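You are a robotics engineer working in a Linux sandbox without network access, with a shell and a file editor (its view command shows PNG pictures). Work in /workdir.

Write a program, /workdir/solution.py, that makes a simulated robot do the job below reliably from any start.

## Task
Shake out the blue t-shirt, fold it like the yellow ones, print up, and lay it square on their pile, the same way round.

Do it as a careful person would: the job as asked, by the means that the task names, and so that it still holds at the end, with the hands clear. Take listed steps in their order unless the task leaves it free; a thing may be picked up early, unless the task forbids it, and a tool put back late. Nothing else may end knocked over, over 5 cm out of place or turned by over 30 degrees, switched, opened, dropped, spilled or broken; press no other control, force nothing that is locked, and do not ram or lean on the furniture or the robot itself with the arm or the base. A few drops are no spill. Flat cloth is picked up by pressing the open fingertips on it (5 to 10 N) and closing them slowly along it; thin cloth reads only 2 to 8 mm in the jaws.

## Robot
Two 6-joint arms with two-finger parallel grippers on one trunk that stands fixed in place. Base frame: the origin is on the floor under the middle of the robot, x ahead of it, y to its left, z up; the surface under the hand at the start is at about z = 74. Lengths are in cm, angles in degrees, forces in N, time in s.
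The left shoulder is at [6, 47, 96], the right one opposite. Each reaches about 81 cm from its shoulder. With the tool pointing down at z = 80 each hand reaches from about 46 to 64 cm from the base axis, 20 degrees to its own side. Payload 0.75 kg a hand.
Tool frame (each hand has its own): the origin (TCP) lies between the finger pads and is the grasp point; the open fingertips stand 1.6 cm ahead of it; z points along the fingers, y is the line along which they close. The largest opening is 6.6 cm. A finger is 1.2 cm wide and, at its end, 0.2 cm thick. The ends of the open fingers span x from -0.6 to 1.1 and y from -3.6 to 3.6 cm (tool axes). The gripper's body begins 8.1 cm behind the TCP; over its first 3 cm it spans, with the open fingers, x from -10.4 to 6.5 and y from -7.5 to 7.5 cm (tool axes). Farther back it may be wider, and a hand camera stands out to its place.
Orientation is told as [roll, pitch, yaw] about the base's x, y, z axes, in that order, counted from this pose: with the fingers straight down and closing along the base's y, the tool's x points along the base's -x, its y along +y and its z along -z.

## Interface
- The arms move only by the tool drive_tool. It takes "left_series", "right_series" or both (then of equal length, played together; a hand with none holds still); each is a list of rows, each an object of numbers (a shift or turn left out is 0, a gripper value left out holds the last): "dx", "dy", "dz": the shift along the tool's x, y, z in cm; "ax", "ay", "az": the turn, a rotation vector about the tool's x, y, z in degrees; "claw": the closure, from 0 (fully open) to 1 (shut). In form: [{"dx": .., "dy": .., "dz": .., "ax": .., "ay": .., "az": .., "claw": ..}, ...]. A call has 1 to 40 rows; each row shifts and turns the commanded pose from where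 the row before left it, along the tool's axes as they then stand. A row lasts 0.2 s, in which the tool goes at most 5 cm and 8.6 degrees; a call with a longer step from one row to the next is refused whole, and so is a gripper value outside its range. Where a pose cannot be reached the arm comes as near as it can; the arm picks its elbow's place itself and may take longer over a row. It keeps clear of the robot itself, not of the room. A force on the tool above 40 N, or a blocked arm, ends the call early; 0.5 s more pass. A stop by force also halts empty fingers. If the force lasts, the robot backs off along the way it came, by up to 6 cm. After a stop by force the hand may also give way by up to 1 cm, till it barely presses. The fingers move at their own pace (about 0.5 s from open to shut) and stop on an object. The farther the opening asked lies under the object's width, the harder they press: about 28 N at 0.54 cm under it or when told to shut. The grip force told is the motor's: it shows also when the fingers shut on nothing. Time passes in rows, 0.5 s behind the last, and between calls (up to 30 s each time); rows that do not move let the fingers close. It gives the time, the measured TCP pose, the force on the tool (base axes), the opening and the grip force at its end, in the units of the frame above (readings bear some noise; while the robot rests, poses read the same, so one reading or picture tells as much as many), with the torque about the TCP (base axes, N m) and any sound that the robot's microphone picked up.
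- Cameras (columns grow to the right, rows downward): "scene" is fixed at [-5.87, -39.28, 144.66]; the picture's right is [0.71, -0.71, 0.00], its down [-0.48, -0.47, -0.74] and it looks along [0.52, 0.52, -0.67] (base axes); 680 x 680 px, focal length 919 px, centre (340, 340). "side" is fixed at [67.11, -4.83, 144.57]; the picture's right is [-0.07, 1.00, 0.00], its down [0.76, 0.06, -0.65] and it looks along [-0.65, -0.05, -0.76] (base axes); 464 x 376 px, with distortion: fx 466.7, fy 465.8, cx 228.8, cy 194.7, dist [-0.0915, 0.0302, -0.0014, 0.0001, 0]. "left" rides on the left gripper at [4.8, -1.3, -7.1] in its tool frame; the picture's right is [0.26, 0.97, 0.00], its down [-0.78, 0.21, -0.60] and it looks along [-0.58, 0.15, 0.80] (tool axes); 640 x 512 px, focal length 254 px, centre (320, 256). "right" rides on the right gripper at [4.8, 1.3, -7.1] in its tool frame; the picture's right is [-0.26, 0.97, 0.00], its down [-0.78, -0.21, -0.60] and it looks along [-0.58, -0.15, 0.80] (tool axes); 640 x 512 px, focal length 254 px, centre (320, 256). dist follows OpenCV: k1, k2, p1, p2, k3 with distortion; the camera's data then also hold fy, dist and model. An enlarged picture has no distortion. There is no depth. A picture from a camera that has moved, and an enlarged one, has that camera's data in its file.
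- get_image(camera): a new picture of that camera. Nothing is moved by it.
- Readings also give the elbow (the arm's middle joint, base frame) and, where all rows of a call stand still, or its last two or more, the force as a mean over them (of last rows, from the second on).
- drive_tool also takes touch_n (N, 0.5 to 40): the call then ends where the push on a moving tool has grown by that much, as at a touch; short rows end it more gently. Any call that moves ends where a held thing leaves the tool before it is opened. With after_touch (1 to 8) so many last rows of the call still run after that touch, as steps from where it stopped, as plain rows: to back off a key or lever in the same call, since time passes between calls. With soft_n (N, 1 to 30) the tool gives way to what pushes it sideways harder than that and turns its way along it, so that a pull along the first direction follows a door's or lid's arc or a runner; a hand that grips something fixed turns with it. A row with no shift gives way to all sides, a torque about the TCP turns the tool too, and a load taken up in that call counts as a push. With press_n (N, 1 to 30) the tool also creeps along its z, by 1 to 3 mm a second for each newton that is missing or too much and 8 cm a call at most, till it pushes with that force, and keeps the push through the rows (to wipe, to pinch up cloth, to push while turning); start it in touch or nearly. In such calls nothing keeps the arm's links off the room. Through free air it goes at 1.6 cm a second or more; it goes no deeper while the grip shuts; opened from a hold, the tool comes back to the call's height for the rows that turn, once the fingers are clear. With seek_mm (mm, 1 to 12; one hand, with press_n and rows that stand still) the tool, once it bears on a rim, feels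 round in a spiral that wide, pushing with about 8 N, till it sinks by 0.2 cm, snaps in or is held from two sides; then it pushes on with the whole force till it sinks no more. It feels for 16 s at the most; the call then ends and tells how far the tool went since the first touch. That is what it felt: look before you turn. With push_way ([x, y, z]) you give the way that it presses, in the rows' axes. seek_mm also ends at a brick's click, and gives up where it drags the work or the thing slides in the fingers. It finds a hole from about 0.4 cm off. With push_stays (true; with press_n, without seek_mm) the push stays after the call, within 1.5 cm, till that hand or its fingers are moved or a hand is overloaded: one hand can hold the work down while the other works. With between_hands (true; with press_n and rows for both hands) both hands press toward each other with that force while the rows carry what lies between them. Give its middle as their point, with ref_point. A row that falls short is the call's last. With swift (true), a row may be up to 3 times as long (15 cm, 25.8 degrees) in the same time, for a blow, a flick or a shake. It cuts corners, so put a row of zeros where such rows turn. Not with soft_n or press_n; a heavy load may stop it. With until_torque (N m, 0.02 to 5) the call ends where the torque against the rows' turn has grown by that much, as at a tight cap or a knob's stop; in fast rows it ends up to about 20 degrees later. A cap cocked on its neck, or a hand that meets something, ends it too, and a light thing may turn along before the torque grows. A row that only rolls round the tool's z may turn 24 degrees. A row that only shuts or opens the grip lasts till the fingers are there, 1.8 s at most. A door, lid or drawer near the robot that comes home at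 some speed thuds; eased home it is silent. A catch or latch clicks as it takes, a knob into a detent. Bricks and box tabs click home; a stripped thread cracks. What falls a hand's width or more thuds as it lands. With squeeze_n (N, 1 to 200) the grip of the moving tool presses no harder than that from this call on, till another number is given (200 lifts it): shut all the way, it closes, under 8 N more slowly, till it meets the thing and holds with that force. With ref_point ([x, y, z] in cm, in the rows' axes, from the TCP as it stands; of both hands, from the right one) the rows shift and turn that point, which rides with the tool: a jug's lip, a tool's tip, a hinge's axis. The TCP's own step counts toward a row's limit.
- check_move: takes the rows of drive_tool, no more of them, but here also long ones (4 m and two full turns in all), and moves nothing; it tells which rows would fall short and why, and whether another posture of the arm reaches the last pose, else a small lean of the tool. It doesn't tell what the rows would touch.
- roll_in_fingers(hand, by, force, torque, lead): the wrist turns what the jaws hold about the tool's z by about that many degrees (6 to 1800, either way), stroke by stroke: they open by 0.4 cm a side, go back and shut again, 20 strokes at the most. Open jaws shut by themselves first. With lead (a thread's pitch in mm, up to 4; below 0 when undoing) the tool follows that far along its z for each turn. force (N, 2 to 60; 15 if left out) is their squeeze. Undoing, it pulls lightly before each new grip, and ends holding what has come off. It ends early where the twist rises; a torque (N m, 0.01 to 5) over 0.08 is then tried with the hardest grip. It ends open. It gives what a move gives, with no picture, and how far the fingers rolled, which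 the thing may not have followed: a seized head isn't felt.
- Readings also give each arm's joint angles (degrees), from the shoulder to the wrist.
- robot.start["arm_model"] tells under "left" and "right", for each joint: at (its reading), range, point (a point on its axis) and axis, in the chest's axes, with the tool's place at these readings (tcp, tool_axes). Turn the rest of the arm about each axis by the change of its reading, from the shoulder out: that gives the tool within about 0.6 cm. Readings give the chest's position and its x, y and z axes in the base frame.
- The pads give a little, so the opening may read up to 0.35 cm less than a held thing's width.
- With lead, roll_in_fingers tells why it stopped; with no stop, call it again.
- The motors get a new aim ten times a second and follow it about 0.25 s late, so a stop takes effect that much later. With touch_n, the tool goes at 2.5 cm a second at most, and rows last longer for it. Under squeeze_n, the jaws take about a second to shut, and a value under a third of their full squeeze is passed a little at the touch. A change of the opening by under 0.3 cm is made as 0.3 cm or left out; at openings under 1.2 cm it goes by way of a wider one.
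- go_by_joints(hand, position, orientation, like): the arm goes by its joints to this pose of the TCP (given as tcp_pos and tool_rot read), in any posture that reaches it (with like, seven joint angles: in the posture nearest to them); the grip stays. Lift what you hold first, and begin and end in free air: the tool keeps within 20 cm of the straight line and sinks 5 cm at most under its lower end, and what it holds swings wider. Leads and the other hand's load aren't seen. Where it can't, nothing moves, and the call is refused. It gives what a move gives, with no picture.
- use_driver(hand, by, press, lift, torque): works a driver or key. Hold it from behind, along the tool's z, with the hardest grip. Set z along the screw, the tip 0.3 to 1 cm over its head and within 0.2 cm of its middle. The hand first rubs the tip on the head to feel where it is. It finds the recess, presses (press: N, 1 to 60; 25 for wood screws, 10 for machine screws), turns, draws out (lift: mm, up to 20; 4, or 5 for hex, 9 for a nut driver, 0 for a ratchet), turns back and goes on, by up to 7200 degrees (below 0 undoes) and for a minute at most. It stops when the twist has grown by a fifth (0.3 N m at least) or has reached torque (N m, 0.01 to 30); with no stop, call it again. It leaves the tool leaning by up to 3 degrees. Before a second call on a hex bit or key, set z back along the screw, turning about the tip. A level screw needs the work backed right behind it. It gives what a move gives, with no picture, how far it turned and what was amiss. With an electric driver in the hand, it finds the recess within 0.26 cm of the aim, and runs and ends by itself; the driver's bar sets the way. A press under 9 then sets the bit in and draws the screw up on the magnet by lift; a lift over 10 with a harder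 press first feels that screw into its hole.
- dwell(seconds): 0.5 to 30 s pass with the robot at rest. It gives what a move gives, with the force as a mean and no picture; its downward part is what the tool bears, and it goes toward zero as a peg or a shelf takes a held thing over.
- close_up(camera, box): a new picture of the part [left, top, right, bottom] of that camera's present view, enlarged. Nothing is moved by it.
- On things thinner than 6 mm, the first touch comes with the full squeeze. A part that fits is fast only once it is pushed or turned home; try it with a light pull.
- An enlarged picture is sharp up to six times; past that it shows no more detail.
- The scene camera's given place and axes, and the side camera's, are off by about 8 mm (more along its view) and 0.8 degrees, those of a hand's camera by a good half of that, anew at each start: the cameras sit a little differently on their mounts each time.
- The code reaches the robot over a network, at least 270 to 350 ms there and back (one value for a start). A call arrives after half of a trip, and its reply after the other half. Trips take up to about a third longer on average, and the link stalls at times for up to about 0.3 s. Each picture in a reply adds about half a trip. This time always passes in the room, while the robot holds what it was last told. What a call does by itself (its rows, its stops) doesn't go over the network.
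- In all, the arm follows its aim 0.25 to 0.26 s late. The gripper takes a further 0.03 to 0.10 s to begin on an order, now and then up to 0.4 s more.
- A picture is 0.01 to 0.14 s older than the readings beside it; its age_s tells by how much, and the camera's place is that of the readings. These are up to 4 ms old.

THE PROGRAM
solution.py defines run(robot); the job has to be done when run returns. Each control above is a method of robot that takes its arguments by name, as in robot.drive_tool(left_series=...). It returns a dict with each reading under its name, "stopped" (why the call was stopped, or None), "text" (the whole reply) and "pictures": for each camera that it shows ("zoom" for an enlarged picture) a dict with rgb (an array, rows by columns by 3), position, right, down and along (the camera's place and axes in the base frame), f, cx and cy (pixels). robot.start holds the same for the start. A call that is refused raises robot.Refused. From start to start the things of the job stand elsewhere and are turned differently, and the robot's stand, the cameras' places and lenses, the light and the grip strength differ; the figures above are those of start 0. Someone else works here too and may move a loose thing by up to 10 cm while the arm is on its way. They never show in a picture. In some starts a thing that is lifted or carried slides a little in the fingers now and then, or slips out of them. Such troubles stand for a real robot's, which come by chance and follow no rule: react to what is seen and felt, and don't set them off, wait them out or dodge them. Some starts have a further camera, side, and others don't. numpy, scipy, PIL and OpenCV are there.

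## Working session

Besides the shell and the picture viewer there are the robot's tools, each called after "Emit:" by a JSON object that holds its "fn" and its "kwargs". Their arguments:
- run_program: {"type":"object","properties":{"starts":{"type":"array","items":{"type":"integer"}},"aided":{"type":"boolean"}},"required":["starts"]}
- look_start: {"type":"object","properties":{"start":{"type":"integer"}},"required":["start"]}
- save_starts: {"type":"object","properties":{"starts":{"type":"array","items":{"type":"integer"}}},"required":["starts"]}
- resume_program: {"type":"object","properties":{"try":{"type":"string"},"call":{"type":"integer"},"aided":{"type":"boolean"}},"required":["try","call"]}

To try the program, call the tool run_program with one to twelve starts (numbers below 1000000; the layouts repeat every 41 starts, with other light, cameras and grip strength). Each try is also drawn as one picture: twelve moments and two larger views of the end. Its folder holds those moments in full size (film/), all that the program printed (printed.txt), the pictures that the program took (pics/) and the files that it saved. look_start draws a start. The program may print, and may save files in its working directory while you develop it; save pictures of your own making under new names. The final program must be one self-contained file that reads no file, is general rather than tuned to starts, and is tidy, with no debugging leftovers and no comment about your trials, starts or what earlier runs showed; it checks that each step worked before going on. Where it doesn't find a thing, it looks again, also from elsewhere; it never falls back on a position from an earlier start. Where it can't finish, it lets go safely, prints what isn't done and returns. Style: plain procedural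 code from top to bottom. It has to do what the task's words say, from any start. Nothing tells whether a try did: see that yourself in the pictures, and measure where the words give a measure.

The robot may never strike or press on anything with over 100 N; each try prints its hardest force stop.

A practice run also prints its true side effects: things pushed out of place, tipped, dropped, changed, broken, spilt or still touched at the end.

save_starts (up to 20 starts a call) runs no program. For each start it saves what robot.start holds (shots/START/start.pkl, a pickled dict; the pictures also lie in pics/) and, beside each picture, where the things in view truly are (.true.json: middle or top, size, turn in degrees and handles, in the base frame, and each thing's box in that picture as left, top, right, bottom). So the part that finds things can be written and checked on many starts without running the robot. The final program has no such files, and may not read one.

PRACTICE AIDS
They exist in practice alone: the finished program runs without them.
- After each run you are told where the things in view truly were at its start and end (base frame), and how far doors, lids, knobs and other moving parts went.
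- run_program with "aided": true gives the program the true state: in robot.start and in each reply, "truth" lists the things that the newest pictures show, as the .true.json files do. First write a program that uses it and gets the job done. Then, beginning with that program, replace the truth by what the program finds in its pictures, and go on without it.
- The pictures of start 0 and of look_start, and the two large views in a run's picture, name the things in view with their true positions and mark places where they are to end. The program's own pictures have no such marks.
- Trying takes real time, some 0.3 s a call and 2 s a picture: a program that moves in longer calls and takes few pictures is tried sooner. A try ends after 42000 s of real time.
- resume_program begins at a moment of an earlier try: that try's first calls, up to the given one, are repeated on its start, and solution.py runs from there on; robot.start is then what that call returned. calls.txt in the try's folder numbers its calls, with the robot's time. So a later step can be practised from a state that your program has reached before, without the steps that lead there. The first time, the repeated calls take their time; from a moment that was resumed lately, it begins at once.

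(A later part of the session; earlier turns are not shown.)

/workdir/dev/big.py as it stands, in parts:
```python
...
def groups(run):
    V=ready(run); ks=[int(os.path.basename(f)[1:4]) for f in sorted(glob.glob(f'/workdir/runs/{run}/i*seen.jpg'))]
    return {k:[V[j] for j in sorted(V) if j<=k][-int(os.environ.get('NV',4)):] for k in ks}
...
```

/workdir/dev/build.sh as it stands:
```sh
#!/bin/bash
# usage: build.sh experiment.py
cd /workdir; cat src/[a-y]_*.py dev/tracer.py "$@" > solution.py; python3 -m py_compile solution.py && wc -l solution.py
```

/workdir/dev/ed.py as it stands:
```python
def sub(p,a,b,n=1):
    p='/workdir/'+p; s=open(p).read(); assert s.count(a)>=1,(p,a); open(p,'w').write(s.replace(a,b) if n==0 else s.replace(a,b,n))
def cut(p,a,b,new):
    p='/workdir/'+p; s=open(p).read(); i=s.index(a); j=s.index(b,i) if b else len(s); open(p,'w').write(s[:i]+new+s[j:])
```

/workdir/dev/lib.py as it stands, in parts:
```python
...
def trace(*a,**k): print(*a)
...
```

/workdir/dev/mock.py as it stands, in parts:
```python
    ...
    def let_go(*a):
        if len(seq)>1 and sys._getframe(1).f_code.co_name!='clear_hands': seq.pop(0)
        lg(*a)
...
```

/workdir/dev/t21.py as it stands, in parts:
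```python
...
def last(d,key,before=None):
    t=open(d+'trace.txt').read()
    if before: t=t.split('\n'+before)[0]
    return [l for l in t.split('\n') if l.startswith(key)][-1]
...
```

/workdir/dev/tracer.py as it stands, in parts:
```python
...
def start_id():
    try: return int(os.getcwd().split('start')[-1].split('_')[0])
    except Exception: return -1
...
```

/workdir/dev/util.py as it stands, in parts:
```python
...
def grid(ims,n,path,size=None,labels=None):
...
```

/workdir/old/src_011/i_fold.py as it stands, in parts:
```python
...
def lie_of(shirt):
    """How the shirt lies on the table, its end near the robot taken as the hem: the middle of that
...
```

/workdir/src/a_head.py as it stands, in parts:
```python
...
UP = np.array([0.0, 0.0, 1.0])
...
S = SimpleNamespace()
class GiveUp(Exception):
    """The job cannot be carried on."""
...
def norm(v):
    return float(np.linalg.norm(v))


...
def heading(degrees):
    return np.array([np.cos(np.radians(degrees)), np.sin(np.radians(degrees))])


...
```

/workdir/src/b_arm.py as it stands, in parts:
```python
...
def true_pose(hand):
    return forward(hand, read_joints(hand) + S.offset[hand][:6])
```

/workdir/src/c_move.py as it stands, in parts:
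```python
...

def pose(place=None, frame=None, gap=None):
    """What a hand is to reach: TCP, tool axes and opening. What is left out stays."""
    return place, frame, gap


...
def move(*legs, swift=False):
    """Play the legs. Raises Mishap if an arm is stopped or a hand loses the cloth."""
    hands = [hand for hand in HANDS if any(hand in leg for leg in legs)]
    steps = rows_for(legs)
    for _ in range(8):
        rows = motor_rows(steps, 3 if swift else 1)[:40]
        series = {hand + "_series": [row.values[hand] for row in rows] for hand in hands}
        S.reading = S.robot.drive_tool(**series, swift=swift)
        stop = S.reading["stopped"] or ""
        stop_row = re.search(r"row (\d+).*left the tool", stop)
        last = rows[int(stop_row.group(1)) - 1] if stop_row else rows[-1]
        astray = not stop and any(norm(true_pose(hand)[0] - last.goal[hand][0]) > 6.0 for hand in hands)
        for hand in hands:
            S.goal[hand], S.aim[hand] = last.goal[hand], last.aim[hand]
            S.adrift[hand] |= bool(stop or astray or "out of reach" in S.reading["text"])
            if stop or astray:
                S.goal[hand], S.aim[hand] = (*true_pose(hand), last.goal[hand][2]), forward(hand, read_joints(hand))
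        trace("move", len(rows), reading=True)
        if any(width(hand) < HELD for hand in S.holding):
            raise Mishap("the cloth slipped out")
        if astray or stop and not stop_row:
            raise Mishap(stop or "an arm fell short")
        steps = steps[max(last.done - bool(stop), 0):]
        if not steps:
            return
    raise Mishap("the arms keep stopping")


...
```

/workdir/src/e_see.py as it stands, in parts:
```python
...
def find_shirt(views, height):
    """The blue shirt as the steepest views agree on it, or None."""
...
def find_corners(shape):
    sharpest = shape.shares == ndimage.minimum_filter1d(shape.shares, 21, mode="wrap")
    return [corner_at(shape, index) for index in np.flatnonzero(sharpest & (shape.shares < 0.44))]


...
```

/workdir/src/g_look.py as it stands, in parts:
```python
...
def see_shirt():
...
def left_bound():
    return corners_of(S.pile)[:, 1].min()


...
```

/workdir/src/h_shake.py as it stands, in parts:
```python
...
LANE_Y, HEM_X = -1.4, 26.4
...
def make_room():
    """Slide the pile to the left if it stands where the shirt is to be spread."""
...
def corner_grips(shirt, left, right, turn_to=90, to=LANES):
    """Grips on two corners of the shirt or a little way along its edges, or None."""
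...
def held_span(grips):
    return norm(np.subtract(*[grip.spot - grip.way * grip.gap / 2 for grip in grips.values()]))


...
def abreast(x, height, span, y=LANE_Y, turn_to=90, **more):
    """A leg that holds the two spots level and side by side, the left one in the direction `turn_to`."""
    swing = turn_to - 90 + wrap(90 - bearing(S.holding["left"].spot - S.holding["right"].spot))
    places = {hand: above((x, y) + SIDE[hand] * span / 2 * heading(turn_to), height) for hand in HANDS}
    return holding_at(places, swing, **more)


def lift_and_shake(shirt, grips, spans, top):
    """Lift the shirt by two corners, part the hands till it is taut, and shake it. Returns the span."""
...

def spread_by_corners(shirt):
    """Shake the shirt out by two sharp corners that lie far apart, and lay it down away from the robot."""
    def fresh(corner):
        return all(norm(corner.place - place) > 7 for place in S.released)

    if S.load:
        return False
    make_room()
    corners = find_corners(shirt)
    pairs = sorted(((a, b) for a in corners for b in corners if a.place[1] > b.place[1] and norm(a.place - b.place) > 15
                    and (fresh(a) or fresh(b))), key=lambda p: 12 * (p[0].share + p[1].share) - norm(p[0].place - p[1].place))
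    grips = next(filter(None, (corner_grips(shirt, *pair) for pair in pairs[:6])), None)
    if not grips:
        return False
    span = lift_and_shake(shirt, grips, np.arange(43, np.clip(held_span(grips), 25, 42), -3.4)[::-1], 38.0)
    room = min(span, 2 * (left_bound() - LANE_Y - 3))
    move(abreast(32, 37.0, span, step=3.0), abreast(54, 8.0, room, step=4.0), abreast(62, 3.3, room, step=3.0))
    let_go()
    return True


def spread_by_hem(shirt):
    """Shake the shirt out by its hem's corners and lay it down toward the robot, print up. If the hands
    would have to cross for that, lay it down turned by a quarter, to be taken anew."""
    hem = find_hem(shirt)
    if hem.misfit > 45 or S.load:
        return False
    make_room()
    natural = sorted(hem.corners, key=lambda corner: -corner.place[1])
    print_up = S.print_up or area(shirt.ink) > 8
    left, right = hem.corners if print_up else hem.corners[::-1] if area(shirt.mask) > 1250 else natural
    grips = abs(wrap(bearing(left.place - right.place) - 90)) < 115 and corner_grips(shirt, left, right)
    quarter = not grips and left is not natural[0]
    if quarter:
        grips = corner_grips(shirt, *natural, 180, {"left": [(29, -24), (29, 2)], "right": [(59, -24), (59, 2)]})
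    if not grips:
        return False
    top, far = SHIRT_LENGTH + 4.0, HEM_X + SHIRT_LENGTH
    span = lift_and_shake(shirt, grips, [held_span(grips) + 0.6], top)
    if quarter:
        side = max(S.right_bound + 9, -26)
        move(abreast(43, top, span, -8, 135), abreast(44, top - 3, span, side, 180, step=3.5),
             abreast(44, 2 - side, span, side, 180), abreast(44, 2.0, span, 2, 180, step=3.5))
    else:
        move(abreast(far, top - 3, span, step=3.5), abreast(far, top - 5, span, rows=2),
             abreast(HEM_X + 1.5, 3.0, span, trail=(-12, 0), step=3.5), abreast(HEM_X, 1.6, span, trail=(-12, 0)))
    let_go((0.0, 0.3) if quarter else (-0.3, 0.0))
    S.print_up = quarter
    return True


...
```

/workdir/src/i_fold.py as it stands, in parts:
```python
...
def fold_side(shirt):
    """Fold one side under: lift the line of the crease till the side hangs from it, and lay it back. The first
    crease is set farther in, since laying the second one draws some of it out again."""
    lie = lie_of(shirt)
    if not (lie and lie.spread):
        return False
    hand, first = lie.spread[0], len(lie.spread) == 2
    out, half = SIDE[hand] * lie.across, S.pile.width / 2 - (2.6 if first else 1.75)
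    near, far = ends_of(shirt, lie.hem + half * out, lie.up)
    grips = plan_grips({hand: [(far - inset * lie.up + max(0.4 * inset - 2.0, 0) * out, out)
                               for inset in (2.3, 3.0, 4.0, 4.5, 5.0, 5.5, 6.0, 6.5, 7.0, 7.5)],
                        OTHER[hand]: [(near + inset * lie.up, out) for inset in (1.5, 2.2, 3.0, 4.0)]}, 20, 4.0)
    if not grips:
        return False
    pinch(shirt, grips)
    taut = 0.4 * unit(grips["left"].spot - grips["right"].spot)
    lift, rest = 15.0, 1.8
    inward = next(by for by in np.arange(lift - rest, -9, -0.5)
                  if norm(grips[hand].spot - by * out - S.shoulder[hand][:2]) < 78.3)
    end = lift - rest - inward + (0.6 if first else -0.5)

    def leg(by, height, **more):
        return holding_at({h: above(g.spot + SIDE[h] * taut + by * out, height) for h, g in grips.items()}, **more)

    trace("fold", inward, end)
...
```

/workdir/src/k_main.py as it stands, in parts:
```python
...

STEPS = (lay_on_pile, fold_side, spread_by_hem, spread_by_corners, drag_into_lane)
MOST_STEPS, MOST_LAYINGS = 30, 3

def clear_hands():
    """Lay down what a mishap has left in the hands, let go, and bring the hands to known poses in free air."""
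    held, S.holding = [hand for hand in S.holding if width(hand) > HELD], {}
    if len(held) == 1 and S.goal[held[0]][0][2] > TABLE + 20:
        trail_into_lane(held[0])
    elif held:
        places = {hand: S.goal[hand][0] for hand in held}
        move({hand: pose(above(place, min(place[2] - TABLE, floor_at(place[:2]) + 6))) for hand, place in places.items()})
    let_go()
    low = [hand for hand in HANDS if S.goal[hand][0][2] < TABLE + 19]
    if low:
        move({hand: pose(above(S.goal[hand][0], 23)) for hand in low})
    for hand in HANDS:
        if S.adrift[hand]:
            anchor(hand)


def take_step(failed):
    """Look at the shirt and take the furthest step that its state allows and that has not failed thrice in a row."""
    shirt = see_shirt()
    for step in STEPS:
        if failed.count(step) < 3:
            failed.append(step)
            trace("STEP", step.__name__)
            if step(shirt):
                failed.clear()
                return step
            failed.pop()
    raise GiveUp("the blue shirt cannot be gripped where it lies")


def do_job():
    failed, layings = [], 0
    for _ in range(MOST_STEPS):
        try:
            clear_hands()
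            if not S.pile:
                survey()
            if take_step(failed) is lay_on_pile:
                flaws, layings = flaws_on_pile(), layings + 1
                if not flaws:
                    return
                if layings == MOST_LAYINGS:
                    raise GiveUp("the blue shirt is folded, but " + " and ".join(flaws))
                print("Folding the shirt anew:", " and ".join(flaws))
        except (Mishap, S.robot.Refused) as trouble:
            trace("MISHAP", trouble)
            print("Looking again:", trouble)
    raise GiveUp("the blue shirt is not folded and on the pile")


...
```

```bash
cd /workdir; cp -r src old/src_015; cd dev; cat ed.py; cat > /tmp/p.py <<'E'
from ed import *
H='/workdir/src/h_shake.py'
cut(H,'def spread_by_corners(shirt):','def spread_by_hem(shirt):','''def spread_by_corners(shirt):
    """Shake the shirt out by two sharp corners that lie far apart, and lay it down away from the robot. Each
    further time, the corner taken last is taken with the one that hung lowest: that leads to the two sleeves."""
    def fresh(corner):
        return min((norm(corner.place - place) for place in S.released), default=0.0)

    def cost(pair):
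        kept, new = sorted(pair, key=fresh)
        gain = fresh(new) - 1.2 * norm(kept.place - S.released[0]) if S.released else norm(kept.place - new.place)
        return 12 * (kept.share + new.share) - gain

    if S.load:
        return False
    make_room()
    corners = find_corners(shirt)
    pairs = sorted(((a, b) for a in corners for b in corners if a.place[1] > b.place[1] and norm(a.place - b.place) > 15),
                   key=cost)
    pair, grips = next(((pair, grips) for pair in pairs[:10] if (grips := corner_grips(shirt, *pair))), (None, None))
    if not grips:
        return False
    new_is_right = fresh(pair[1]) > fresh(pair[0])
    trace("pair", pairs.index(pair), [c.place.round() for c in pair], [c.place.round() for c in pairs[0]], np.round(S.released))
    span = lift_and_shake(shirt, grips, np.arange(43, np.clip(held_span(grips), 25, 42), -3.4)[::-1], 38.0)
    room = min(span, 2 * (left_bound() - LANE_Y - 3))
    move(abreast(32, 37.0, span, step=3.0), abreast(54, 8.0, room, step=4.0), abreast(62, 3.3, room, step=3.0))
    let_go()
    if new_is_right:
        S.released.reverse()
    return True


''')
sub(H,'pairs.index(pair)','[p is pair for p in pairs].index(True)')
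sub(H,'abreast(44, 2 - side, span, side, 180), abreast(44, 2.0, span, 2, 180, step=3.5))','abreast(44, -5 - side, span, side, 180), abreast(44, 2.0, span, 5, 180, step=3.5))')
sub(H,'{"left": [(29, -24), (29, 2)], "right": [(59, -24), (59, 2)]}','{"left": [(29, -24), (29, 5)], "right": [(59, -24), (59, 5)]}')
K='/workdir/src/k_main.py'
cut(K,'STEPS = (','def clear_hands','''MOST_IN_A_ROW = {lay_on_pile: 3, fold_side: 4, spread_by_hem: 4, spread_by_corners: 7, drag_into_lane: 4}
MOST_STEPS, MOST_LAYINGS = 40, 3


''')
cut(K,'def take_step','def do_job','''def take_step(taken):
    """Look at the shirt and take the furthest step that its state allows, unless that one keeps failing."""
    shirt = see_shirt()
    for step, most in MOST_IN_A_ROW.items():
        if taken[-most:] != [step] * most:
            taken.append(step)
            trace("STEP", step.__name__)
            if step(shirt):
                return step
            taken.pop()
    raise GiveUp("the blue shirt cannot be gripped where it lies")


''')
sub(K,'failed, layings = [], 0','taken, layings = [], 0'); sub(K,'take_step(failed)','take_step(taken)')
C='/workdir/src/c_move.py'
sub(C,'astray = not stop and any(norm(true_pose(hand)[0] - last.goal[hand][0]) > 6.0 for hand in hands)','astray = not stop and any(norm(true_pose(hand)[0] + SAG * UP - last.goal[hand][0]) > 5.0 for hand in hands)')
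sub(C,'''moving

def pose''','''moving

SAG = 1.5


def pose''')
sub(C,'trace("move", len(rows), reading=True)','trace("move", len(rows), S.reading["text"][:400] * astray, reading=True)')
F='/workdir/src/i_fold.py'
sub(F,'(2.6 if first else 1.75)','(2.25 if first else 1.4)'); sub(F,'lift, rest = 15.0, 1.8','lift, rest = V.lift, 1.8')
J='/workdir/src/j_pile.py'
sub(J,'V.cap','1.0'); sub(J,'V.taut','0.85')
E
PYTHONPATH=. python3 /tmp/p.py
cat > e13.py <<'E'


V=SimpleNamespace(n=0)
_run=run; _flaws=flaws_on_pile; _fold=fold_side
def run(robot):
    global MOST_STEPS, MOST_LAYINGS, flaws_on_pile, MOST_IN_A_ROW
    k=STARTS.index(start_id()) if start_id() in STARTS else start_id()%12
    V.lift=[13.5,12.3][k%2]
    MOST_STEPS=15; MOST_LAYINGS=2
    def flaws_on_pile():
        f=_flaws(); trace('flaws',f); V.n+=1; return f+['forced']*(V.n==1)
    def fold_side(shirt):
        if V.n and lie_of(shirt): raise GiveUp('flat again')
        return _fold(shirt)
    MOST_IN_A_ROW={fold_side if s is _fold else s:n for s,n in MOST_IN_A_ROW.items()}
    S.robot=robot; trace('variant',vars(V))
    try: _run(robot)
    except Exception as e:
        import traceback; trace('STOP',traceback.format_exc()); print('stop:',repr(e)[:80])
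STARTS=[82,83,84,86, 87,88,89,90, 91,92,93,94]
E
bash build.sh dev/e13.py; SH=1.2 SEQ="heap s1 flat half strip top rope s1 down side flat" WHERE=1 python3 mock.py 82 83 84 86; grep -E '^(pair|STOP|MISHAP|fold)' /tmp/mock_start82/trace.txt; python3 - <<'E'
import re,glob,numpy as np
E=[]
for f in sorted(glob.glob('/workdir/runs/01[2345]_*/trace.txt')):
    for m in re.finditer(r'goal \[.*?\] err \[(.*?)\]',open(f).read()): E.append((np.linalg.norm(np.array(m.group(1).split(),float)+[0,0,1.5]),f[14:26],m.group(1)))
print(sorted(E)[-12:])
E
```

```text
def sub(p,a,b,n=1):
    p='/workdir/'+p; s=open(p).read(); assert s.count(a)>=1,(p,a); open(p,'w').write(s.replace(a,b) if n==0 else s.replace(a,b,n))
def cut(p,a,b,new):
    p='/workdir/'+p; s=open(p).read(); i=s.index(a); j=s.index(b,i) if b else len(s); open(p,'w').write(s[:i]+new+s[j:])
1385 solution.py
[(np.float64(3.4452866353904428), '015_start137', '0.7 0.7 1.8'), (np.float64(3.52845575287547), '015_start113', '0.5 0.8 1.9'), (np.float64(3.7), '015_start76/', ' 0.  -0.  -5.2'), (np.float64(3.7322915213043046), '015_start73/', ' 0.9 -0.4  2.1'), (np.float64(3.8845849199110063), '015_start73/', ' 0.7 -0.4  2.3'), (np.float64(3.9166312055132275), '015_start73/', ' 0.9 -0.3  2.3'), (np.float64(4.159326868617084), '015_start73/', ' 1.1 -0.3  2.5'), (np.float64(4.468780594300866), '013_start50/', ' 0.5 -0.6  2.9'), (np.float64(4.854894437575342), '015_start73/', '-1.2  0.2  3.2'), (np.float64(4.905099387372289), '015_start73/', '-1.4  0.1  3.2'), (np.float64(5.707889277132135), '015_start73/', '-0.3 -0.   4.2'), (np.float64(6.09343909463285), '015_start73/', ' 0.8 -0.7  4.5')]Traceback (most recent call last):
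  File "/tmp/p.py", line 3, in <module>
    cut(H,'def spread_by_corners(shirt):','def spread_by_hem(shirt):','''def spread_by_corners(shirt):
    ~~~^^^^^^^^^^^^^^^^^^^^^^^^^^^^^^^^^^^^^^^^^^^^^^^^^^^^^^^^^^^^^^^^^^^^^^^^^^^^^^^^^^^^^^^^^^^^^^^
        """Shake the shirt out by two sharp corners that lie far apart, and lay it down away from the robot. Each
        ^^^^^^^^^^^^^^^^^^^^^^^^^^^^^^^^^^^^^^^^^^^^^^^^^^^^^^^^^^^^^^^^^^^^^^^^^^^^^^^^^^^^^^^^^^^^^^^^^^^^^^^^^
    ...<28 lines>...
    
    
    ''')
    ^^^^
  File "/workdir/dev/ed.py", line 4, in cut
    p='/workdir/'+p; s=open(p).read(); i=s.index(a); j=s.index(b,i) if b else len(s); open(p,'w').write(s[:i]+new+s[j:])
                       ~~~~^^^
FileNotFoundError: [Errno 2] No such file or directory: '/workdir//workdir/src/h_shake.py'
Traceback (most recent call last):
  File "/workdir/dev/mock.py", line 80, in <module>
    r=make(mod,s%41); stub(mod,r.start); mod.run(r); print('  ',s,round(r.t),*N); N.clear()
                                         ~~~~~~~^^^
  File "/workdir/solution.py", line 1380, in run
    MOST_IN_A_ROW={fold_side if s is _fold else s:n for s,n in MOST_IN_A_ROW.items()}
                                                               ^^^^^^^^^^^^^
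NameError: name 'MOST_IN_A_ROW' is not defined
grep: /tmp/mock_start82/trace.txt: No such file or directory
```

```bash
cd /workdir/dev; sed -i "s#'/workdir/src#'src#" /tmp/p.py; PYTHONPATH=. python3 /tmp/p.py && bash build.sh dev/e13.py && SH=1.2 SEQ="heap s1 flat half strip top rope s1 down side flat" WHERE=1 python3 mock.py 82 83 84 86; grep -E '^(pair|STOP|MISHAP|fold)' /tmp/mock_start82/trace.txt
```

```text
1397 solution.py
Folding the shirt anew: forced
Not done: flat again
   82 477 ('NEAR', 'pinch', 4) ('NEAR', 'lift_and_shake', 4) ('NEAR', 'look_down', 4) ('NEAR', 'lift_and_shake', 3)
Folding the shirt anew: forced
Not done: flat again
   83 503 ('NEAR', 'lift_and_shake', 4) ('NEAR', 'look_down', 4) ('NEAR', 'lift_and_shake', 3)
Folding the shirt anew: forced
Not done: flat again
   84 503 ('NEAR', 'pinch', 4) ('NEAR', 'lift_and_shake', 4) ('NEAR', 'look_down', 4) ('NEAR', 'lift_and_shake', 3)
Folding the shirt anew: forced
Not done: flat again
   86 499 ('NEAR', 'pinch', 4) ('NEAR', 'lift_and_shake', 4) ('NEAR', 'look_down', 4) ('NEAR', 'lift_and_shake', 3)
pair 0 [array([33.,  2.]), array([ 38., -23.])] [array([33.,  2.]), array([ 38., -23.])] []
fold 11.70 0.60
fold 11.70 -0.50
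pair 0 [array([33.,  9.]), array([59., -8.])] [array([33.,  9.]), array([59., -8.])] [[34.  1.]]
```

```bash
cd /workdir/dev; cat > t30.py <<'E'
# which pair the recovery would choose on saved states
from lib import *
import lib,big
lib.trace=lambda *a,**k:None
class Done(Exception): pass
ims=[];lab=[]
def fake(shirt,grips,*a): raise Done(grips)
lib.lift_and_shake=fake; lib.make_room=lambda:None
for a in sys.argv[1:]:
    run,idx=a.split(':'); r,st=run.split('_'); G=big.groups(f'{r}_start{st}'); ks=list(G)
    S.pile=SimpleNamespace(middle=np.array([42.,32]),up=heading(0),height=4.,length=22.4,width=18.8); S.load=0
    for i in idx.split(','):
        V=G[ks[int(i)]]; sh=find_shirt(V,0.3); im=big.hi(V,(24,72,-30,30),4.5); px=lambda p:(int((30-p[1])*4.5),int((72-p[0])*4.5))
        for c in find_corners(sh): cv2.circle(im,px(c.place),2,(255,255,255),-1)
        for rel,col in (([(62,18.6),(62,-21.4)],(0,255,0)),([(62,-21.4),(62,18.6)],(255,0,255))):
            S.released=[np.array(p) for p in rel]; t=time.time()
            try: spread_by_corners(sh); print(a,i,'none')
            except Done as d: g=d.args[0]; cv2.line(im,px(g['left'].spot),px(g['right'].spot),col,2)
        ims.append(im); lab.append(f'{st}:{i}')
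grid(ims,6,'/workdir/v/a.jpg',labels=lab)
E
time python3 t30.py 015_73:8,9,10,13,14,15 015_74:8,9,10,11,12,13 015_79:8,9,10,12,13,14 015_113:9,10,11,12,14,15 015_142:8,9,11,12 015_75:-2 015_111:-3
```

```text
Traceback (most recent call last):
  File "/workdir/dev/t30.py", line 17, in <module>
    try: spread_by_corners(sh); print(a,i,'none')
         ~~~~~~~~~~~~~~~~~^^^^
  File "/workdir/src/h_shake.py", line 81, in spread_by_corners
    pair, grips = next(((pair, grips) for pair in pairs[:10] if (grips := corner_grips(shirt, *pair))), (None, None))
                  ~~~~^^^^^^^^^^^^^^^^^^^^^^^^^^^^^^^^^^^^^^^^^^^^^^^^^^^^^^^^^^^^^^^^^^^^^^^^^^^^^^^^^^^^^^^^^^^^^^^
  File "/workdir/src/h_shake.py", line 81, in <genexpr>
    pair, grips = next(((pair, grips) for pair in pairs[:10] if (grips := corner_grips(shirt, *pair))), (None, None))
                                                                          ~~~~~~~~~~~~^^^^^^^^^^^^^^
  File "/workdir/src/h_shake.py", line 27, in corner_grips
    return plan_grips(wishes, 40, 3.5, turn_to - 90 + wrap(90 - bearing(left.place - right.place)), to)
  File "/workdir/src/f_grip.py", line 62, in plan_grips
    options = [next(filter(None, (grips_on(hand, spot, way, slack, gap, swing, to[hand] if to else ())
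               ~~~~^^^^^^^^^^^^^^^^^^^^^^^^^^^^^^^^^^^^^^^^^^^^^^^^^^^^^^^^^^^^^^^^^^^^^^^^^^^^^^^^^^^
  File "/workdir/src/f_grip.py", line 62, in <genexpr>
    options = [next(filter(None, (grips_on(hand, spot, way, slack, gap, swing, to[hand] if to else ())
                                  ~~~~~~~~^^^^^^^^^^^^^^^^^^^^^^^^^^^^^^^^^^^^^^^^^^^^^^^^^^^^^^^^^^^^
  File "/workdir/src/f_grip.py", line 52, in grips_on
    if (body_clear(place, frame) and fingers_clear(place, frame, gap) and reaches(hand, place, frame)
                                                                          ~~~~~~~^^^^^^^^^^^^^^^^^^^^
  File "/workdir/src/b_arm.py", line 59, in reaches
    q = motor_angles(hand, place, frame)
  File "/workdir/src/b_arm.py", line 55, in motor_angles
    return inverse(hand, place + S.nudge[hand], frame) - S.offset[hand][:6]
                                 ^^^^^^^
AttributeError: 'types.SimpleNamespace' object has no attribute 'nudge'

real	0m2.900s
user	0m2.698s
sys	0m0.248s
```

```bash
cd /workdir/dev; sed -i 's/S.load=0$/S.load=0; S.nudge={h:np.zeros(3) for h in HANDS}/' t30.py; time python3 t30.py 015_73:8,9,10,13,14,15 015_74:8,9,10,11,12,13 015_79:8,9,10,12,13,14 015_113:9,10,11,12,14,15 015_142:8,9,11,12 015_75:-2 015_111:-3
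```

```text
real	0m36.020s
user	0m35.337s
sys	0m0.627s
```

View /workdir/v/a.jpg

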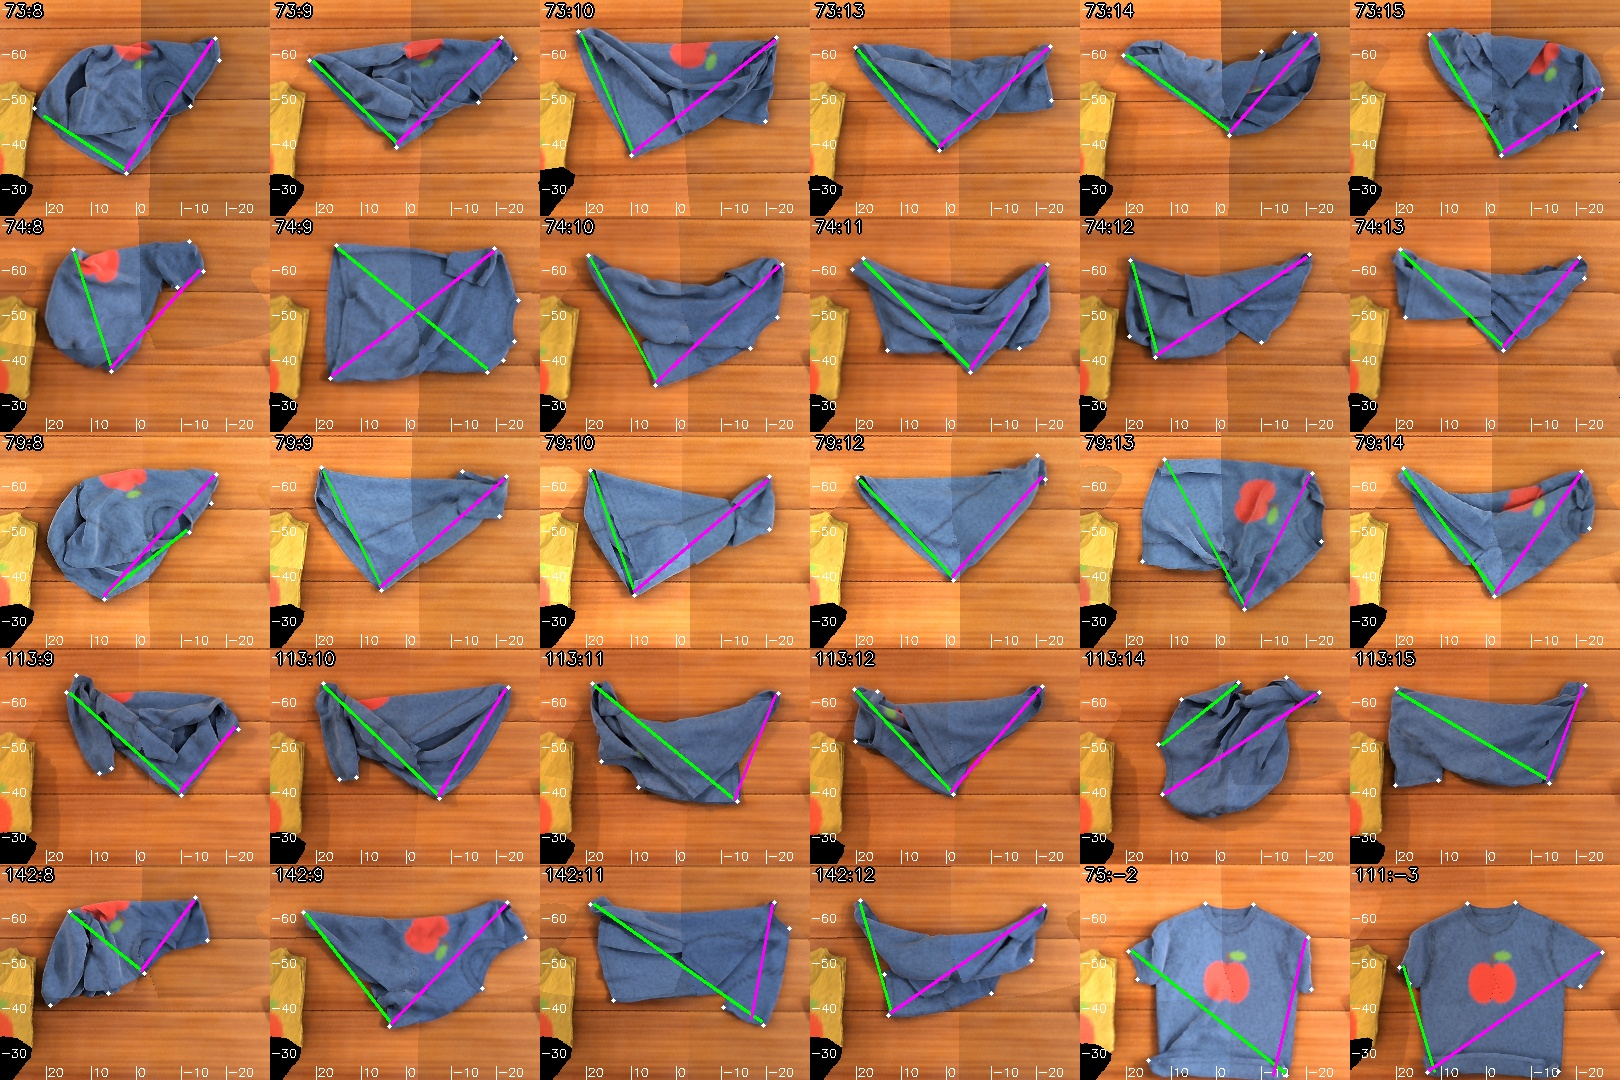

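Emit:
{"fn": "run_program", "kwargs": {"starts": [82,83,84,86,87,88,89,90,91,92,93,94]}}

```text
start 82: the program ran to its end; ended at 737 s after 336 calls; force stops 0; side effects: none; picture: runs/016_start82/film.png
truly, at the start (base frame, cm): blue t-shirt middle [36.7, -9.7, 77.2], its own corners (two of the hem, then the upper outer ends) [[29.1, -7.5, 74.1], [36.2, -9.2, 74.1], [38.1, -20.7, 74.1], [34.0, -0.6, 74.1]], the middle of its top edge [43.9, -14.6, 74.5], 21% lying open; checked napkin middle [40.2, -43.4, 76.5], its own corners [[38.0, -43.2, 75.2], [38.1, -31.9, 74.4], [40.0, -54.7, 77.2], [36.7, -49.5, 74.0]], 19% lying open; folded yellow t-shirt middle [45.3, 36.2, 77.1], turned -76.0 degrees
truly, at the end (base frame, cm): blue t-shirt middle [49.5, -3.3, 74.9], its own corners (two of the hem, then the upper outer ends) [[59.9, 16.7, 74.4], [45.0, 15.6, 74.2], [37.9, -3.7, 74.1], [54.8, -17.6, 75.5]], the middle of its top edge [49.4, -20.1, 74.2], 70% lying open; folded yellow t-shirt middle [45.6, 35.7, 77.1], turned -78.0 degrees; checked napkin middle [40.2, -43.4, 76.5], its own corners [[38.0, -43.2, 75.2], [38.1, -31.9, 74.4], [40.0, -54.7, 77.2], [36.7, -49.5, 74.0]], 19% lying open
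Folding the shirt anew: forced
Not done: the blue shirt is not folded and on the pile

start 83: the program ran to its end; ended at 668 s after 318 calls; force stops 0; side effects: none; picture: runs/016_start83/film.png
truly, at the start (base frame, cm): blue t-shirt middle [41.2, -16.0, 77.2], its own corners (two of the hem, then the upper outer ends) [[33.4, -17.7, 74.1], [40.4, -15.8, 74.1], [47.5, -25.0, 74.1], [34.6, -9.3, 74.1]], the middle of its top edge [49.8, -17.0, 74.5], 20% lying open; checked napkin middle [40.2, -53.4, 76.5], its own corners [[38.0, -53.2, 75.2], [38.1, -41.9, 74.4], [40.0, -64.7, 77.2], [36.7, -59.5, 74.0]], 19% lying open; folded yellow t-shirt middle [46.2, 25.4, 77.1], turned -99.0 degrees; folded yellow t-shirt middle [47.0, 23.9, 75.0], turned -102.0 degrees
truly, at the end (base frame, cm): blue t-shirt middle [51.8, 1.0, 74.9], its own corners (two of the hem, then the upper outer ends) [[61.5, -21.7, 74.7], [49.1, -3.1, 74.2], [57.5, 22.8, 75.1], [35.2, -9.6, 74.1]], the middle of its top edge [44.9, 13.3, 75.2], 56% lying open; folded yellow t-shirt middle [46.3, 24.8, 77.1], turned -98.0 degrees; folded yellow t-shirt middle [46.6, 24.4, 75.0], turned -96.0 degrees; checked napkin middle [40.2, -53.4, 76.5], its own corners [[38.0, -53.2, 75.2], [38.1, -41.9, 74.4], [40.0, -64.7, 77.2], [36.7, -59.5, 74.0]], 19% lying open
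Folding the shirt anew: forced
Looking again: the left hand cannot reach [ 55. -12. 118.]
Looking again: the left hand cannot reach [ 55. -12. 118.]
Looking again: the left hand cannot reach [ 31. -26. 122.]
Looking again: the left hand cannot reach [38. 12. 80.]
Not done: the blue shirt is not folded and on the pile

start 84: the program ran to its end; ended at 744 s after 342 calls; force stops 0; side effects: none; picture: runs/016_start84/film.png
truly, at the start (base frame, cm): blue t-shirt middle [32.6, -12.5, 77.2], its own corners (two of the hem, then the upper outer ends) [[24.7, -13.2, 74.1], [31.9, -12.1, 74.1], [37.9, -22.1, 74.1], [26.8, -5.0, 74.1]], the middle of its top edge [41.0, -14.4, 74.5], 20% lying open; folded yellow t-shirt middle [40.9, 21.7, 77.1], turned -80.0 degrees; checked napkin middle [35.2, -48.4, 76.5], its own corners [[33.0, -48.2, 75.2], [33.1, -36.9, 74.4], [35.0, -59.7, 77.2], [31.7, -54.5, 74.0]], 19% lying open; folded yellow t-shirt middle [42.2, 21.8, 75.0], turned -83.0 degrees
truly, at the end (base frame, cm): blue t-shirt middle [55.4, -7.4, 75.1], its own corners (two of the hem, then the upper outer ends) [[42.9, -19.6, 74.2], [39.5, -0.9, 74.4], [62.0, 16.8, 75.7], [57.1, -22.7, 74.1]], the middle of its top edge [53.6, -3.3, 74.2], 51% lying open; folded yellow t-shirt middle [41.2, 22.2, 77.1], turned -82.0 degrees; folded yellow t-shirt middle [42.7, 22.9, 75.0], turned -82.0 degrees; checked napkin middle [35.2, -48.4, 76.5], its own corners [[33.0, -48.2, 75.2], [33.1, -36.9, 74.4], [35.0, -59.7, 77.2], [31.7, -54.5, 74.0]], 19% lying open
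Folding the shirt anew: forced
Not done: the blue shirt is not folded and on the pile

start 86: the program ran to its end; ended at 562 s after 261 calls; force stops 0; side effects: none; picture: runs/016_start86/film.png
truly, at the start (base frame, cm): blue t-shirt middle [32.5, -3.9, 77.2], its own corners (two of the hem, then the upper outer ends) [[24.6, -3.2, 74.1], [31.9, -3.5, 74.1], [36.0, -14.4, 74.1], [28.2, 4.5, 74.1]], the middle of its top edge [40.5, -7.4, 74.5], 21% lying open; folded yellow t-shirt middle [41.5, 29.5, 77.1], turned -115.0 degrees; folded yellow t-shirt middle [42.0, 28.9, 75.0], turned -117.0 degrees; checked napkin middle [35.2, -43.4, 76.5], its own corners [[33.0, -43.2, 75.2], [33.1, -31.9, 74.4], [35.0, -54.7, 77.2], [31.7, -49.5, 74.0]], 19% lying open
truly, at the end (base frame, cm): blue t-shirt middle [48.5, -2.0, 74.5], its own corners (two of the hem, then the upper outer ends) [[26.9, 12.9, 75.1], [26.4, -16.2, 75.1], [57.6, -18.1, 74.1], [56.6, 14.3, 74.3]], the middle of its top edge [68.2, -2.1, 74.2], 93% lying open; folded yellow t-shirt middle [41.6, 29.2, 77.1], turned -99.0 degrees; folded yellow t-shirt middle [42.7, 28.3, 75.0], turned -100.0 degrees; checked napkin middle [35.2, -43.4, 76.5], its own corners [[33.0, -43.2, 75.2], [33.1, -31.9, 74.4], [35.0, -54.7, 77.2], [31.7, -49.5, 74.0]], 19% lying open
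Folding the shirt anew: forced
Not done: flat again

start 87: the program ran to its end; ended at 735 s after 335 calls; force stops 0; side effects: none; picture: runs/016_start87/film.png
truly, at the start (base frame, cm): blue t-shirt middle [38.7, -5.4, 77.2], its own corners (two of the hem, then the upper outer ends) [[30.8, -5.5, 74.1], [38.1, -5.0, 74.1], [43.3, -15.4, 74.1], [33.5, 2.5, 74.1]], the middle of its top edge [47.0, -8.0, 74.5], 21% lying open; checked napkin middle [40.2, -48.4, 76.5], its own corners [[38.0, -48.2, 75.2], [38.1, -36.9, 74.4], [40.0, -59.7, 77.2], [36.7, -54.5, 74.0]], 19% lying open; folded yellow t-shirt middle [46.1, 32.7, 77.1], turned -99.0 degrees; folded yellow t-shirt middle [46.9, 31.2, 75.0], turned -102.0 degrees
truly, at the end (base frame, cm): blue t-shirt middle [54.1, -4.1, 75.0], its own corners (two of the hem, then the upper outer ends) [[46.8, 1.5, 76.0], [62.3, 19.7, 75.9], [40.1, 3.7, 74.1], [55.2, -22.8, 76.7]], the middle of its top edge [44.9, -16.7, 74.9], 50% lying open; folded yellow t-shirt middle [45.0, 33.2, 77.1], turned -99.0 degrees; folded yellow t-shirt middle [46.3, 32.6, 75.0], turned -99.0 degrees; checked napkin middle [40.2, -48.4, 76.5], its own corners [[38.0, -48.2, 75.2], [38.1, -36.9, 74.4], [40.0, -59.7, 77.2], [36.7, -54.5, 74.0]], 19% lying open
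Folding the shirt anew: forced
Looking again: the left hand cannot reach [ 70.  10. 122.]
Not done: the blue shirt is not folded and on the pile

start 88: the program ran to its end; ended at 705 s after 326 calls; force stops 0; side effects: none; picture: runs/016_start88/film.png
truly, at the start (base frame, cm): blue t-shirt middle [37.4, -13.9, 77.2], its own corners (two of the hem, then the upper outer ends) [[29.9, -11.4, 74.1], [36.9, -13.4, 74.1], [38.3, -24.9, 74.1], [35.2, -4.8, 74.1]], the middle of its top edge [44.4, -19.2, 74.5], 20% lying open; checked napkin middle [40.2, -53.4, 76.5], its own corners [[38.0, -53.2, 75.2], [38.1, -41.9, 74.4], [40.0, -64.7, 77.2], [36.7, -59.5, 74.0]], 19% lying open; folded yellow t-shirt middle [45.4, 25.1, 77.1], turned -89.0 degrees; folded yellow t-shirt middle [46.5, 24.3, 75.0], turned -91.0 degrees
truly, at the end (base frame, cm): blue t-shirt middle [53.2, -4.3, 74.8], its own corners (two of the hem, then the upper outer ends) [[45.6, 15.2, 74.3], [61.0, 19.7, 74.7], [48.2, -11.2, 76.7], [37.8, -17.6, 74.1]], the middle of its top edge [59.5, -22.1, 74.2], 60% lying open; folded yellow t-shirt middle [44.5, 24.3, 77.1], turned -91.0 degrees; folded yellow t-shirt middle [45.8, 24.3, 75.0], turned -92.0 degrees; checked napkin middle [40.2, -53.4, 76.5], its own corners [[38.0, -53.2, 75.2], [38.1, -41.9, 74.4], [40.0, -64.7, 77.2], [36.7, -59.5, 74.0]], 19% lying open
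Folding the shirt anew: forced
Not done: the blue shirt is not folded and on the pile

start 89: the program ran to its end; ended at 583 s after 272 calls; force stops 0; side effects: none; picture: runs/016_start89/film.png
truly, at the start (base frame, cm): blue t-shirt middle [37.5, 1.5, 77.2], its own corners (two of the hem, then the upper outer ends) [[30.1, 4.3, 74.1], [37.1, 2.1, 74.1], [38.1, -9.5, 74.1], [35.6, 10.8, 74.1]], the middle of its top edge [44.3, -3.9, 74.5], 21% lying open; folded yellow t-shirt middle [46.2, 35.4, 77.1], turned -99.0 degrees; folded yellow t-shirt middle [47.1, 33.9, 75.0], turned -101.0 degrees; checked napkin middle [40.2, -43.4, 76.5], its own corners [[38.0, -43.2, 75.2], [38.1, -31.9, 74.4], [40.0, -54.7, 77.2], [36.7, -49.5, 74.0]], 19% lying open
truly, at the end (base frame, cm): blue t-shirt middle [47.0, -2.3, 74.5], its own corners (two of the hem, then the upper outer ends) [[25.5, 12.8, 76.2], [24.7, -17.1, 74.2], [54.6, -16.3, 74.1], [55.8, 14.7, 74.1]], the middle of its top edge [66.9, -2.3, 74.2], 91% lying open; folded yellow t-shirt middle [44.5, 35.0, 77.1], turned -99.0 degrees; folded yellow t-shirt middle [45.8, 34.4, 75.0], turned -99.0 degrees; checked napkin middle [40.2, -43.4, 76.5], its own corners [[38.0, -43.2, 75.2], [38.1, -31.9, 74.4], [40.0, -54.7, 77.2], [36.7, -49.5, 74.0]], 19% lying open
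Folding the shirt anew: forced
Looking again: the pinch missed
Not done: flat again

start 90: the program ran to its end; ended at 636 s after 310 calls; force stops 0; side effects: none; picture: runs/016_start90/film.png
truly, at the start (base frame, cm): blue t-shirt middle [32.9, -12.1, 77.2], its own corners (two of the hem, then the upper outer ends) [[25.8, -15.7, 74.1], [32.1, -12.1, 74.1], [41.4, -19.2, 74.1], [24.8, -7.3, 74.1]], the middle of its top edge [41.5, -10.8, 74.5], 20% lying open; folded yellow t-shirt middle [41.1, 32.0, 77.1], turned -88.0 degrees; folded yellow t-shirt middle [42.2, 31.4, 75.0], turned -90.0 degrees; checked napkin middle [35.2, -48.4, 76.5], its own corners [[33.0, -48.2, 75.2], [33.1, -36.9, 74.4], [35.0, -59.7, 77.2], [31.7, -54.5, 74.0]], 19% lying open
truly, at the end (base frame, cm): blue t-shirt middle [47.7, -1.8, 74.5], its own corners (two of the hem, then the upper outer ends) [[26.0, 14.2, 75.9], [24.2, -15.8, 75.2], [55.4, -16.9, 74.1], [58.4, 20.1, 74.1]], the middle of its top edge [67.4, -2.8, 74.2], 92% lying open; folded yellow t-shirt middle [42.3, 32.0, 77.1], turned -95.0 degrees; folded yellow t-shirt middle [43.7, 31.8, 75.0], turned -95.0 degrees; checked napkin middle [35.2, -48.4, 76.5], its own corners [[33.0, -48.2, 75.2], [33.1, -36.9, 74.4], [35.0, -59.7, 77.2], [31.7, -54.5, 74.0]], 19% lying open
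Folding the shirt anew: forced
Not done: the blue shirt is not folded and on the pile

start 91: the program ran to its end; ended at 547 s after 273 calls; force stops 0; side effects: none; picture: runs/016_start91/film.png
truly, at the start (base frame, cm): blue t-shirt middle [39.9, -6.7, 77.2], its own corners (two of the hem, then the upper outer ends) [[32.0, -5.8, 74.1], [39.3, -6.3, 74.1], [42.9, -17.3, 74.1], [35.8, 1.8, 74.1]], the middle of its top edge [47.7, -10.5, 74.5], 20% lying open; folded yellow t-shirt middle [46.0, 33.5, 77.1], turned -104.0 degrees; checked napkin middle [40.2, -43.4, 76.5], its own corners [[38.0, -43.2, 75.2], [38.1, -31.9, 74.4], [40.0, -54.7, 77.2], [36.7, -49.5, 74.0]], 19% lying open; folded yellow t-shirt middle [46.7, 32.3, 75.0], turned -107.0 degrees
truly, at the end (base frame, cm): blue t-shirt middle [54.2, -2.9, 75.2], its own corners (two of the hem, then the upper outer ends) [[44.1, 1.3, 74.8], [59.3, 17.4, 76.2], [39.8, 8.6, 74.4], [62.0, -26.4, 75.6]], the middle of its top edge [48.2, -15.0, 74.3], 47% lying open; folded yellow t-shirt middle [46.0, 33.5, 77.1], turned -104.0 degrees; folded yellow t-shirt middle [46.7, 32.3, 75.0], turned -107.0 degrees; checked napkin middle [40.2, -43.4, 76.5], its own corners [[38.0, -43.2, 75.2], [38.1, -31.9, 74.4], [40.0, -54.7, 77.2], [36.7, -49.5, 74.0]], 19% lying open
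Looking again: an arm fell short
Looking again: an arm fell short
Looking again: the pinch missed
Not done: the blue shirt is not folded and on the pile

start 92: the program ran to its end; ended at 741 s after 359 calls; force stops 0; side effects: none; picture: runs/016_start92/film.png
truly, at the start (base frame, cm): blue t-shirt middle [32.0, -12.2, 77.2], its own corners (two of the hem, then the upper outer ends) [[24.8, -15.5, 74.1], [31.3, -12.1, 74.1], [40.2, -19.6, 74.1], [24.1, -7.1, 74.1]], the middle of its top edge [40.7, -11.3, 74.5], 20% lying open; checked napkin middle [35.2, -48.4, 76.5], its own corners [[33.0, -48.2, 75.2], [33.1, -36.9, 74.4], [35.0, -59.7, 77.2], [31.7, -54.5, 74.0]], 19% lying open; folded yellow t-shirt middle [40.7, 26.5, 77.1], turned -100.0 degrees; folded yellow t-shirt middle [41.6, 25.1, 75.0], turned -102.0 degrees
truly, at the end (base frame, cm): blue t-shirt middle [39.8, -1.5, 76.4], its own corners (two of the hem, then the upper outer ends) [[36.4, -16.4, 79.1], [38.3, 12.0, 77.9], [37.7, 14.4, 74.1], [38.3, -16.7, 74.1]], the middle of its top edge [44.0, -0.7, 74.2], 23% lying open; folded yellow t-shirt middle [39.0, 27.0, 77.1], turned -105.0 degrees; folded yellow t-shirt middle [40.1, 26.4, 75.0], turned -106.0 degrees
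Looking again: the pile of yellow shirts is not to be seen
Folding the shirt anew: forced
Looking again: the pinch missed
Looking again: the left hand cannot reach [ 31. -26. 122.]
Not done: the blue shirt is not folded and on the pile

start 93: the program ran to its end; ended at 731 s after 330 calls; force stops 0; side effects: none; picture: runs/016_start93/film.png
truly, at the start (base frame, cm): blue t-shirt middle [39.2, -10.8, 77.2], its own corners (two of the hem, then the upper outer ends) [[31.4, -12.3, 74.1], [38.5, -10.6, 74.1], [45.3, -20.0, 74.1], [32.8, -3.9, 74.1]], the middle of its top edge [47.8, -12.1, 74.5], 21% lying open; folded yellow t-shirt middle [45.4, 30.3, 77.1], turned -84.0 degrees; folded yellow t-shirt middle [46.7, 30.0, 75.0], turned -87.0 degrees; checked napkin middle [40.2, -43.4, 76.5], its own corners [[38.0, -43.2, 75.2], [38.1, -31.9, 74.4], [40.0, -54.7, 77.2], [36.7, -49.5, 74.0]], 19% lying open
truly, at the end (base frame, cm): blue t-shirt middle [43.8, 5.1, 74.5], its own corners (two of the hem, then the upper outer ends) [[29.0, 22.4, 76.3], [28.6, -7.2, 75.2], [51.0, -18.8, 74.3], [56.7, 18.6, 75.3]], the middle of its top edge [61.6, 2.7, 74.2], 82% lying open; folded yellow t-shirt middle [45.6, 31.3, 77.1], turned -83.0 degrees; folded yellow t-shirt middle [46.3, 31.6, 75.0], turned -87.0 degrees; checked napkin middle [40.2, -43.4, 76.5], its own corners [[38.0, -43.2, 75.2], [38.1, -31.9, 74.4], [40.0, -54.7, 77.2], [36.7, -49.5, 74.0]], 19% lying open
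Folding the shirt anew: forced
Looking again: the pinch missed
Not done: the blue shirt is not folded and on the pile

start 94: the program ran to its end; ended at 784 s after 352 calls; force stops 0; side effects: none; picture: runs/016_start94/film.png
truly, at the start (base frame, cm): blue t-shirt middle [36.9, -14.1, 77.2], its own corners (two of the hem, then the upper outer ends) [[29.8, -17.7, 74.1], [36.1, -14.1, 74.1], [45.3, -21.2, 74.1], [28.8, -9.2, 74.1]], the middle of its top edge [45.5, -12.9, 74.5], 20% lying open; folded yellow t-shirt middle [46.0, 22.5, 77.1], turned -100.0 degrees; folded yellow t-shirt middle [46.8, 21.1, 75.0], turned -102.0 degrees; checked napkin middle [40.2, -48.4, 76.5], its own corners [[38.0, -48.2, 75.2], [38.1, -36.9, 74.4], [40.0, -59.7, 77.2], [36.7, -54.5, 74.0]], 19% lying open
truly, at the end (base frame, cm): blue t-shirt middle [49.6, 2.7, 75.0], its own corners (two of the hem, then the upper outer ends) [[33.4, 14.6, 75.3], [29.1, -8.1, 74.4], [57.8, -19.1, 74.5], [61.1, 21.7, 74.4]], the middle of its top edge [49.6, 1.9, 74.6], 54% lying open; folded yellow t-shirt middle [43.5, 22.4, 77.1], turned -96.0 degrees; folded yellow t-shirt middle [44.7, 22.0, 75.0], turned -96.0 degrees; checked napkin middle [40.2, -48.4, 76.5], its own corners [[38.0, -48.2, 75.2], [38.1, -36.9, 74.4], [40.0, -59.7, 77.2], [36.7, -54.5, 74.0]], 19% lying open
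Folding the shirt anew: forced
Not done: the blue shirt is not folded and on the pile
```

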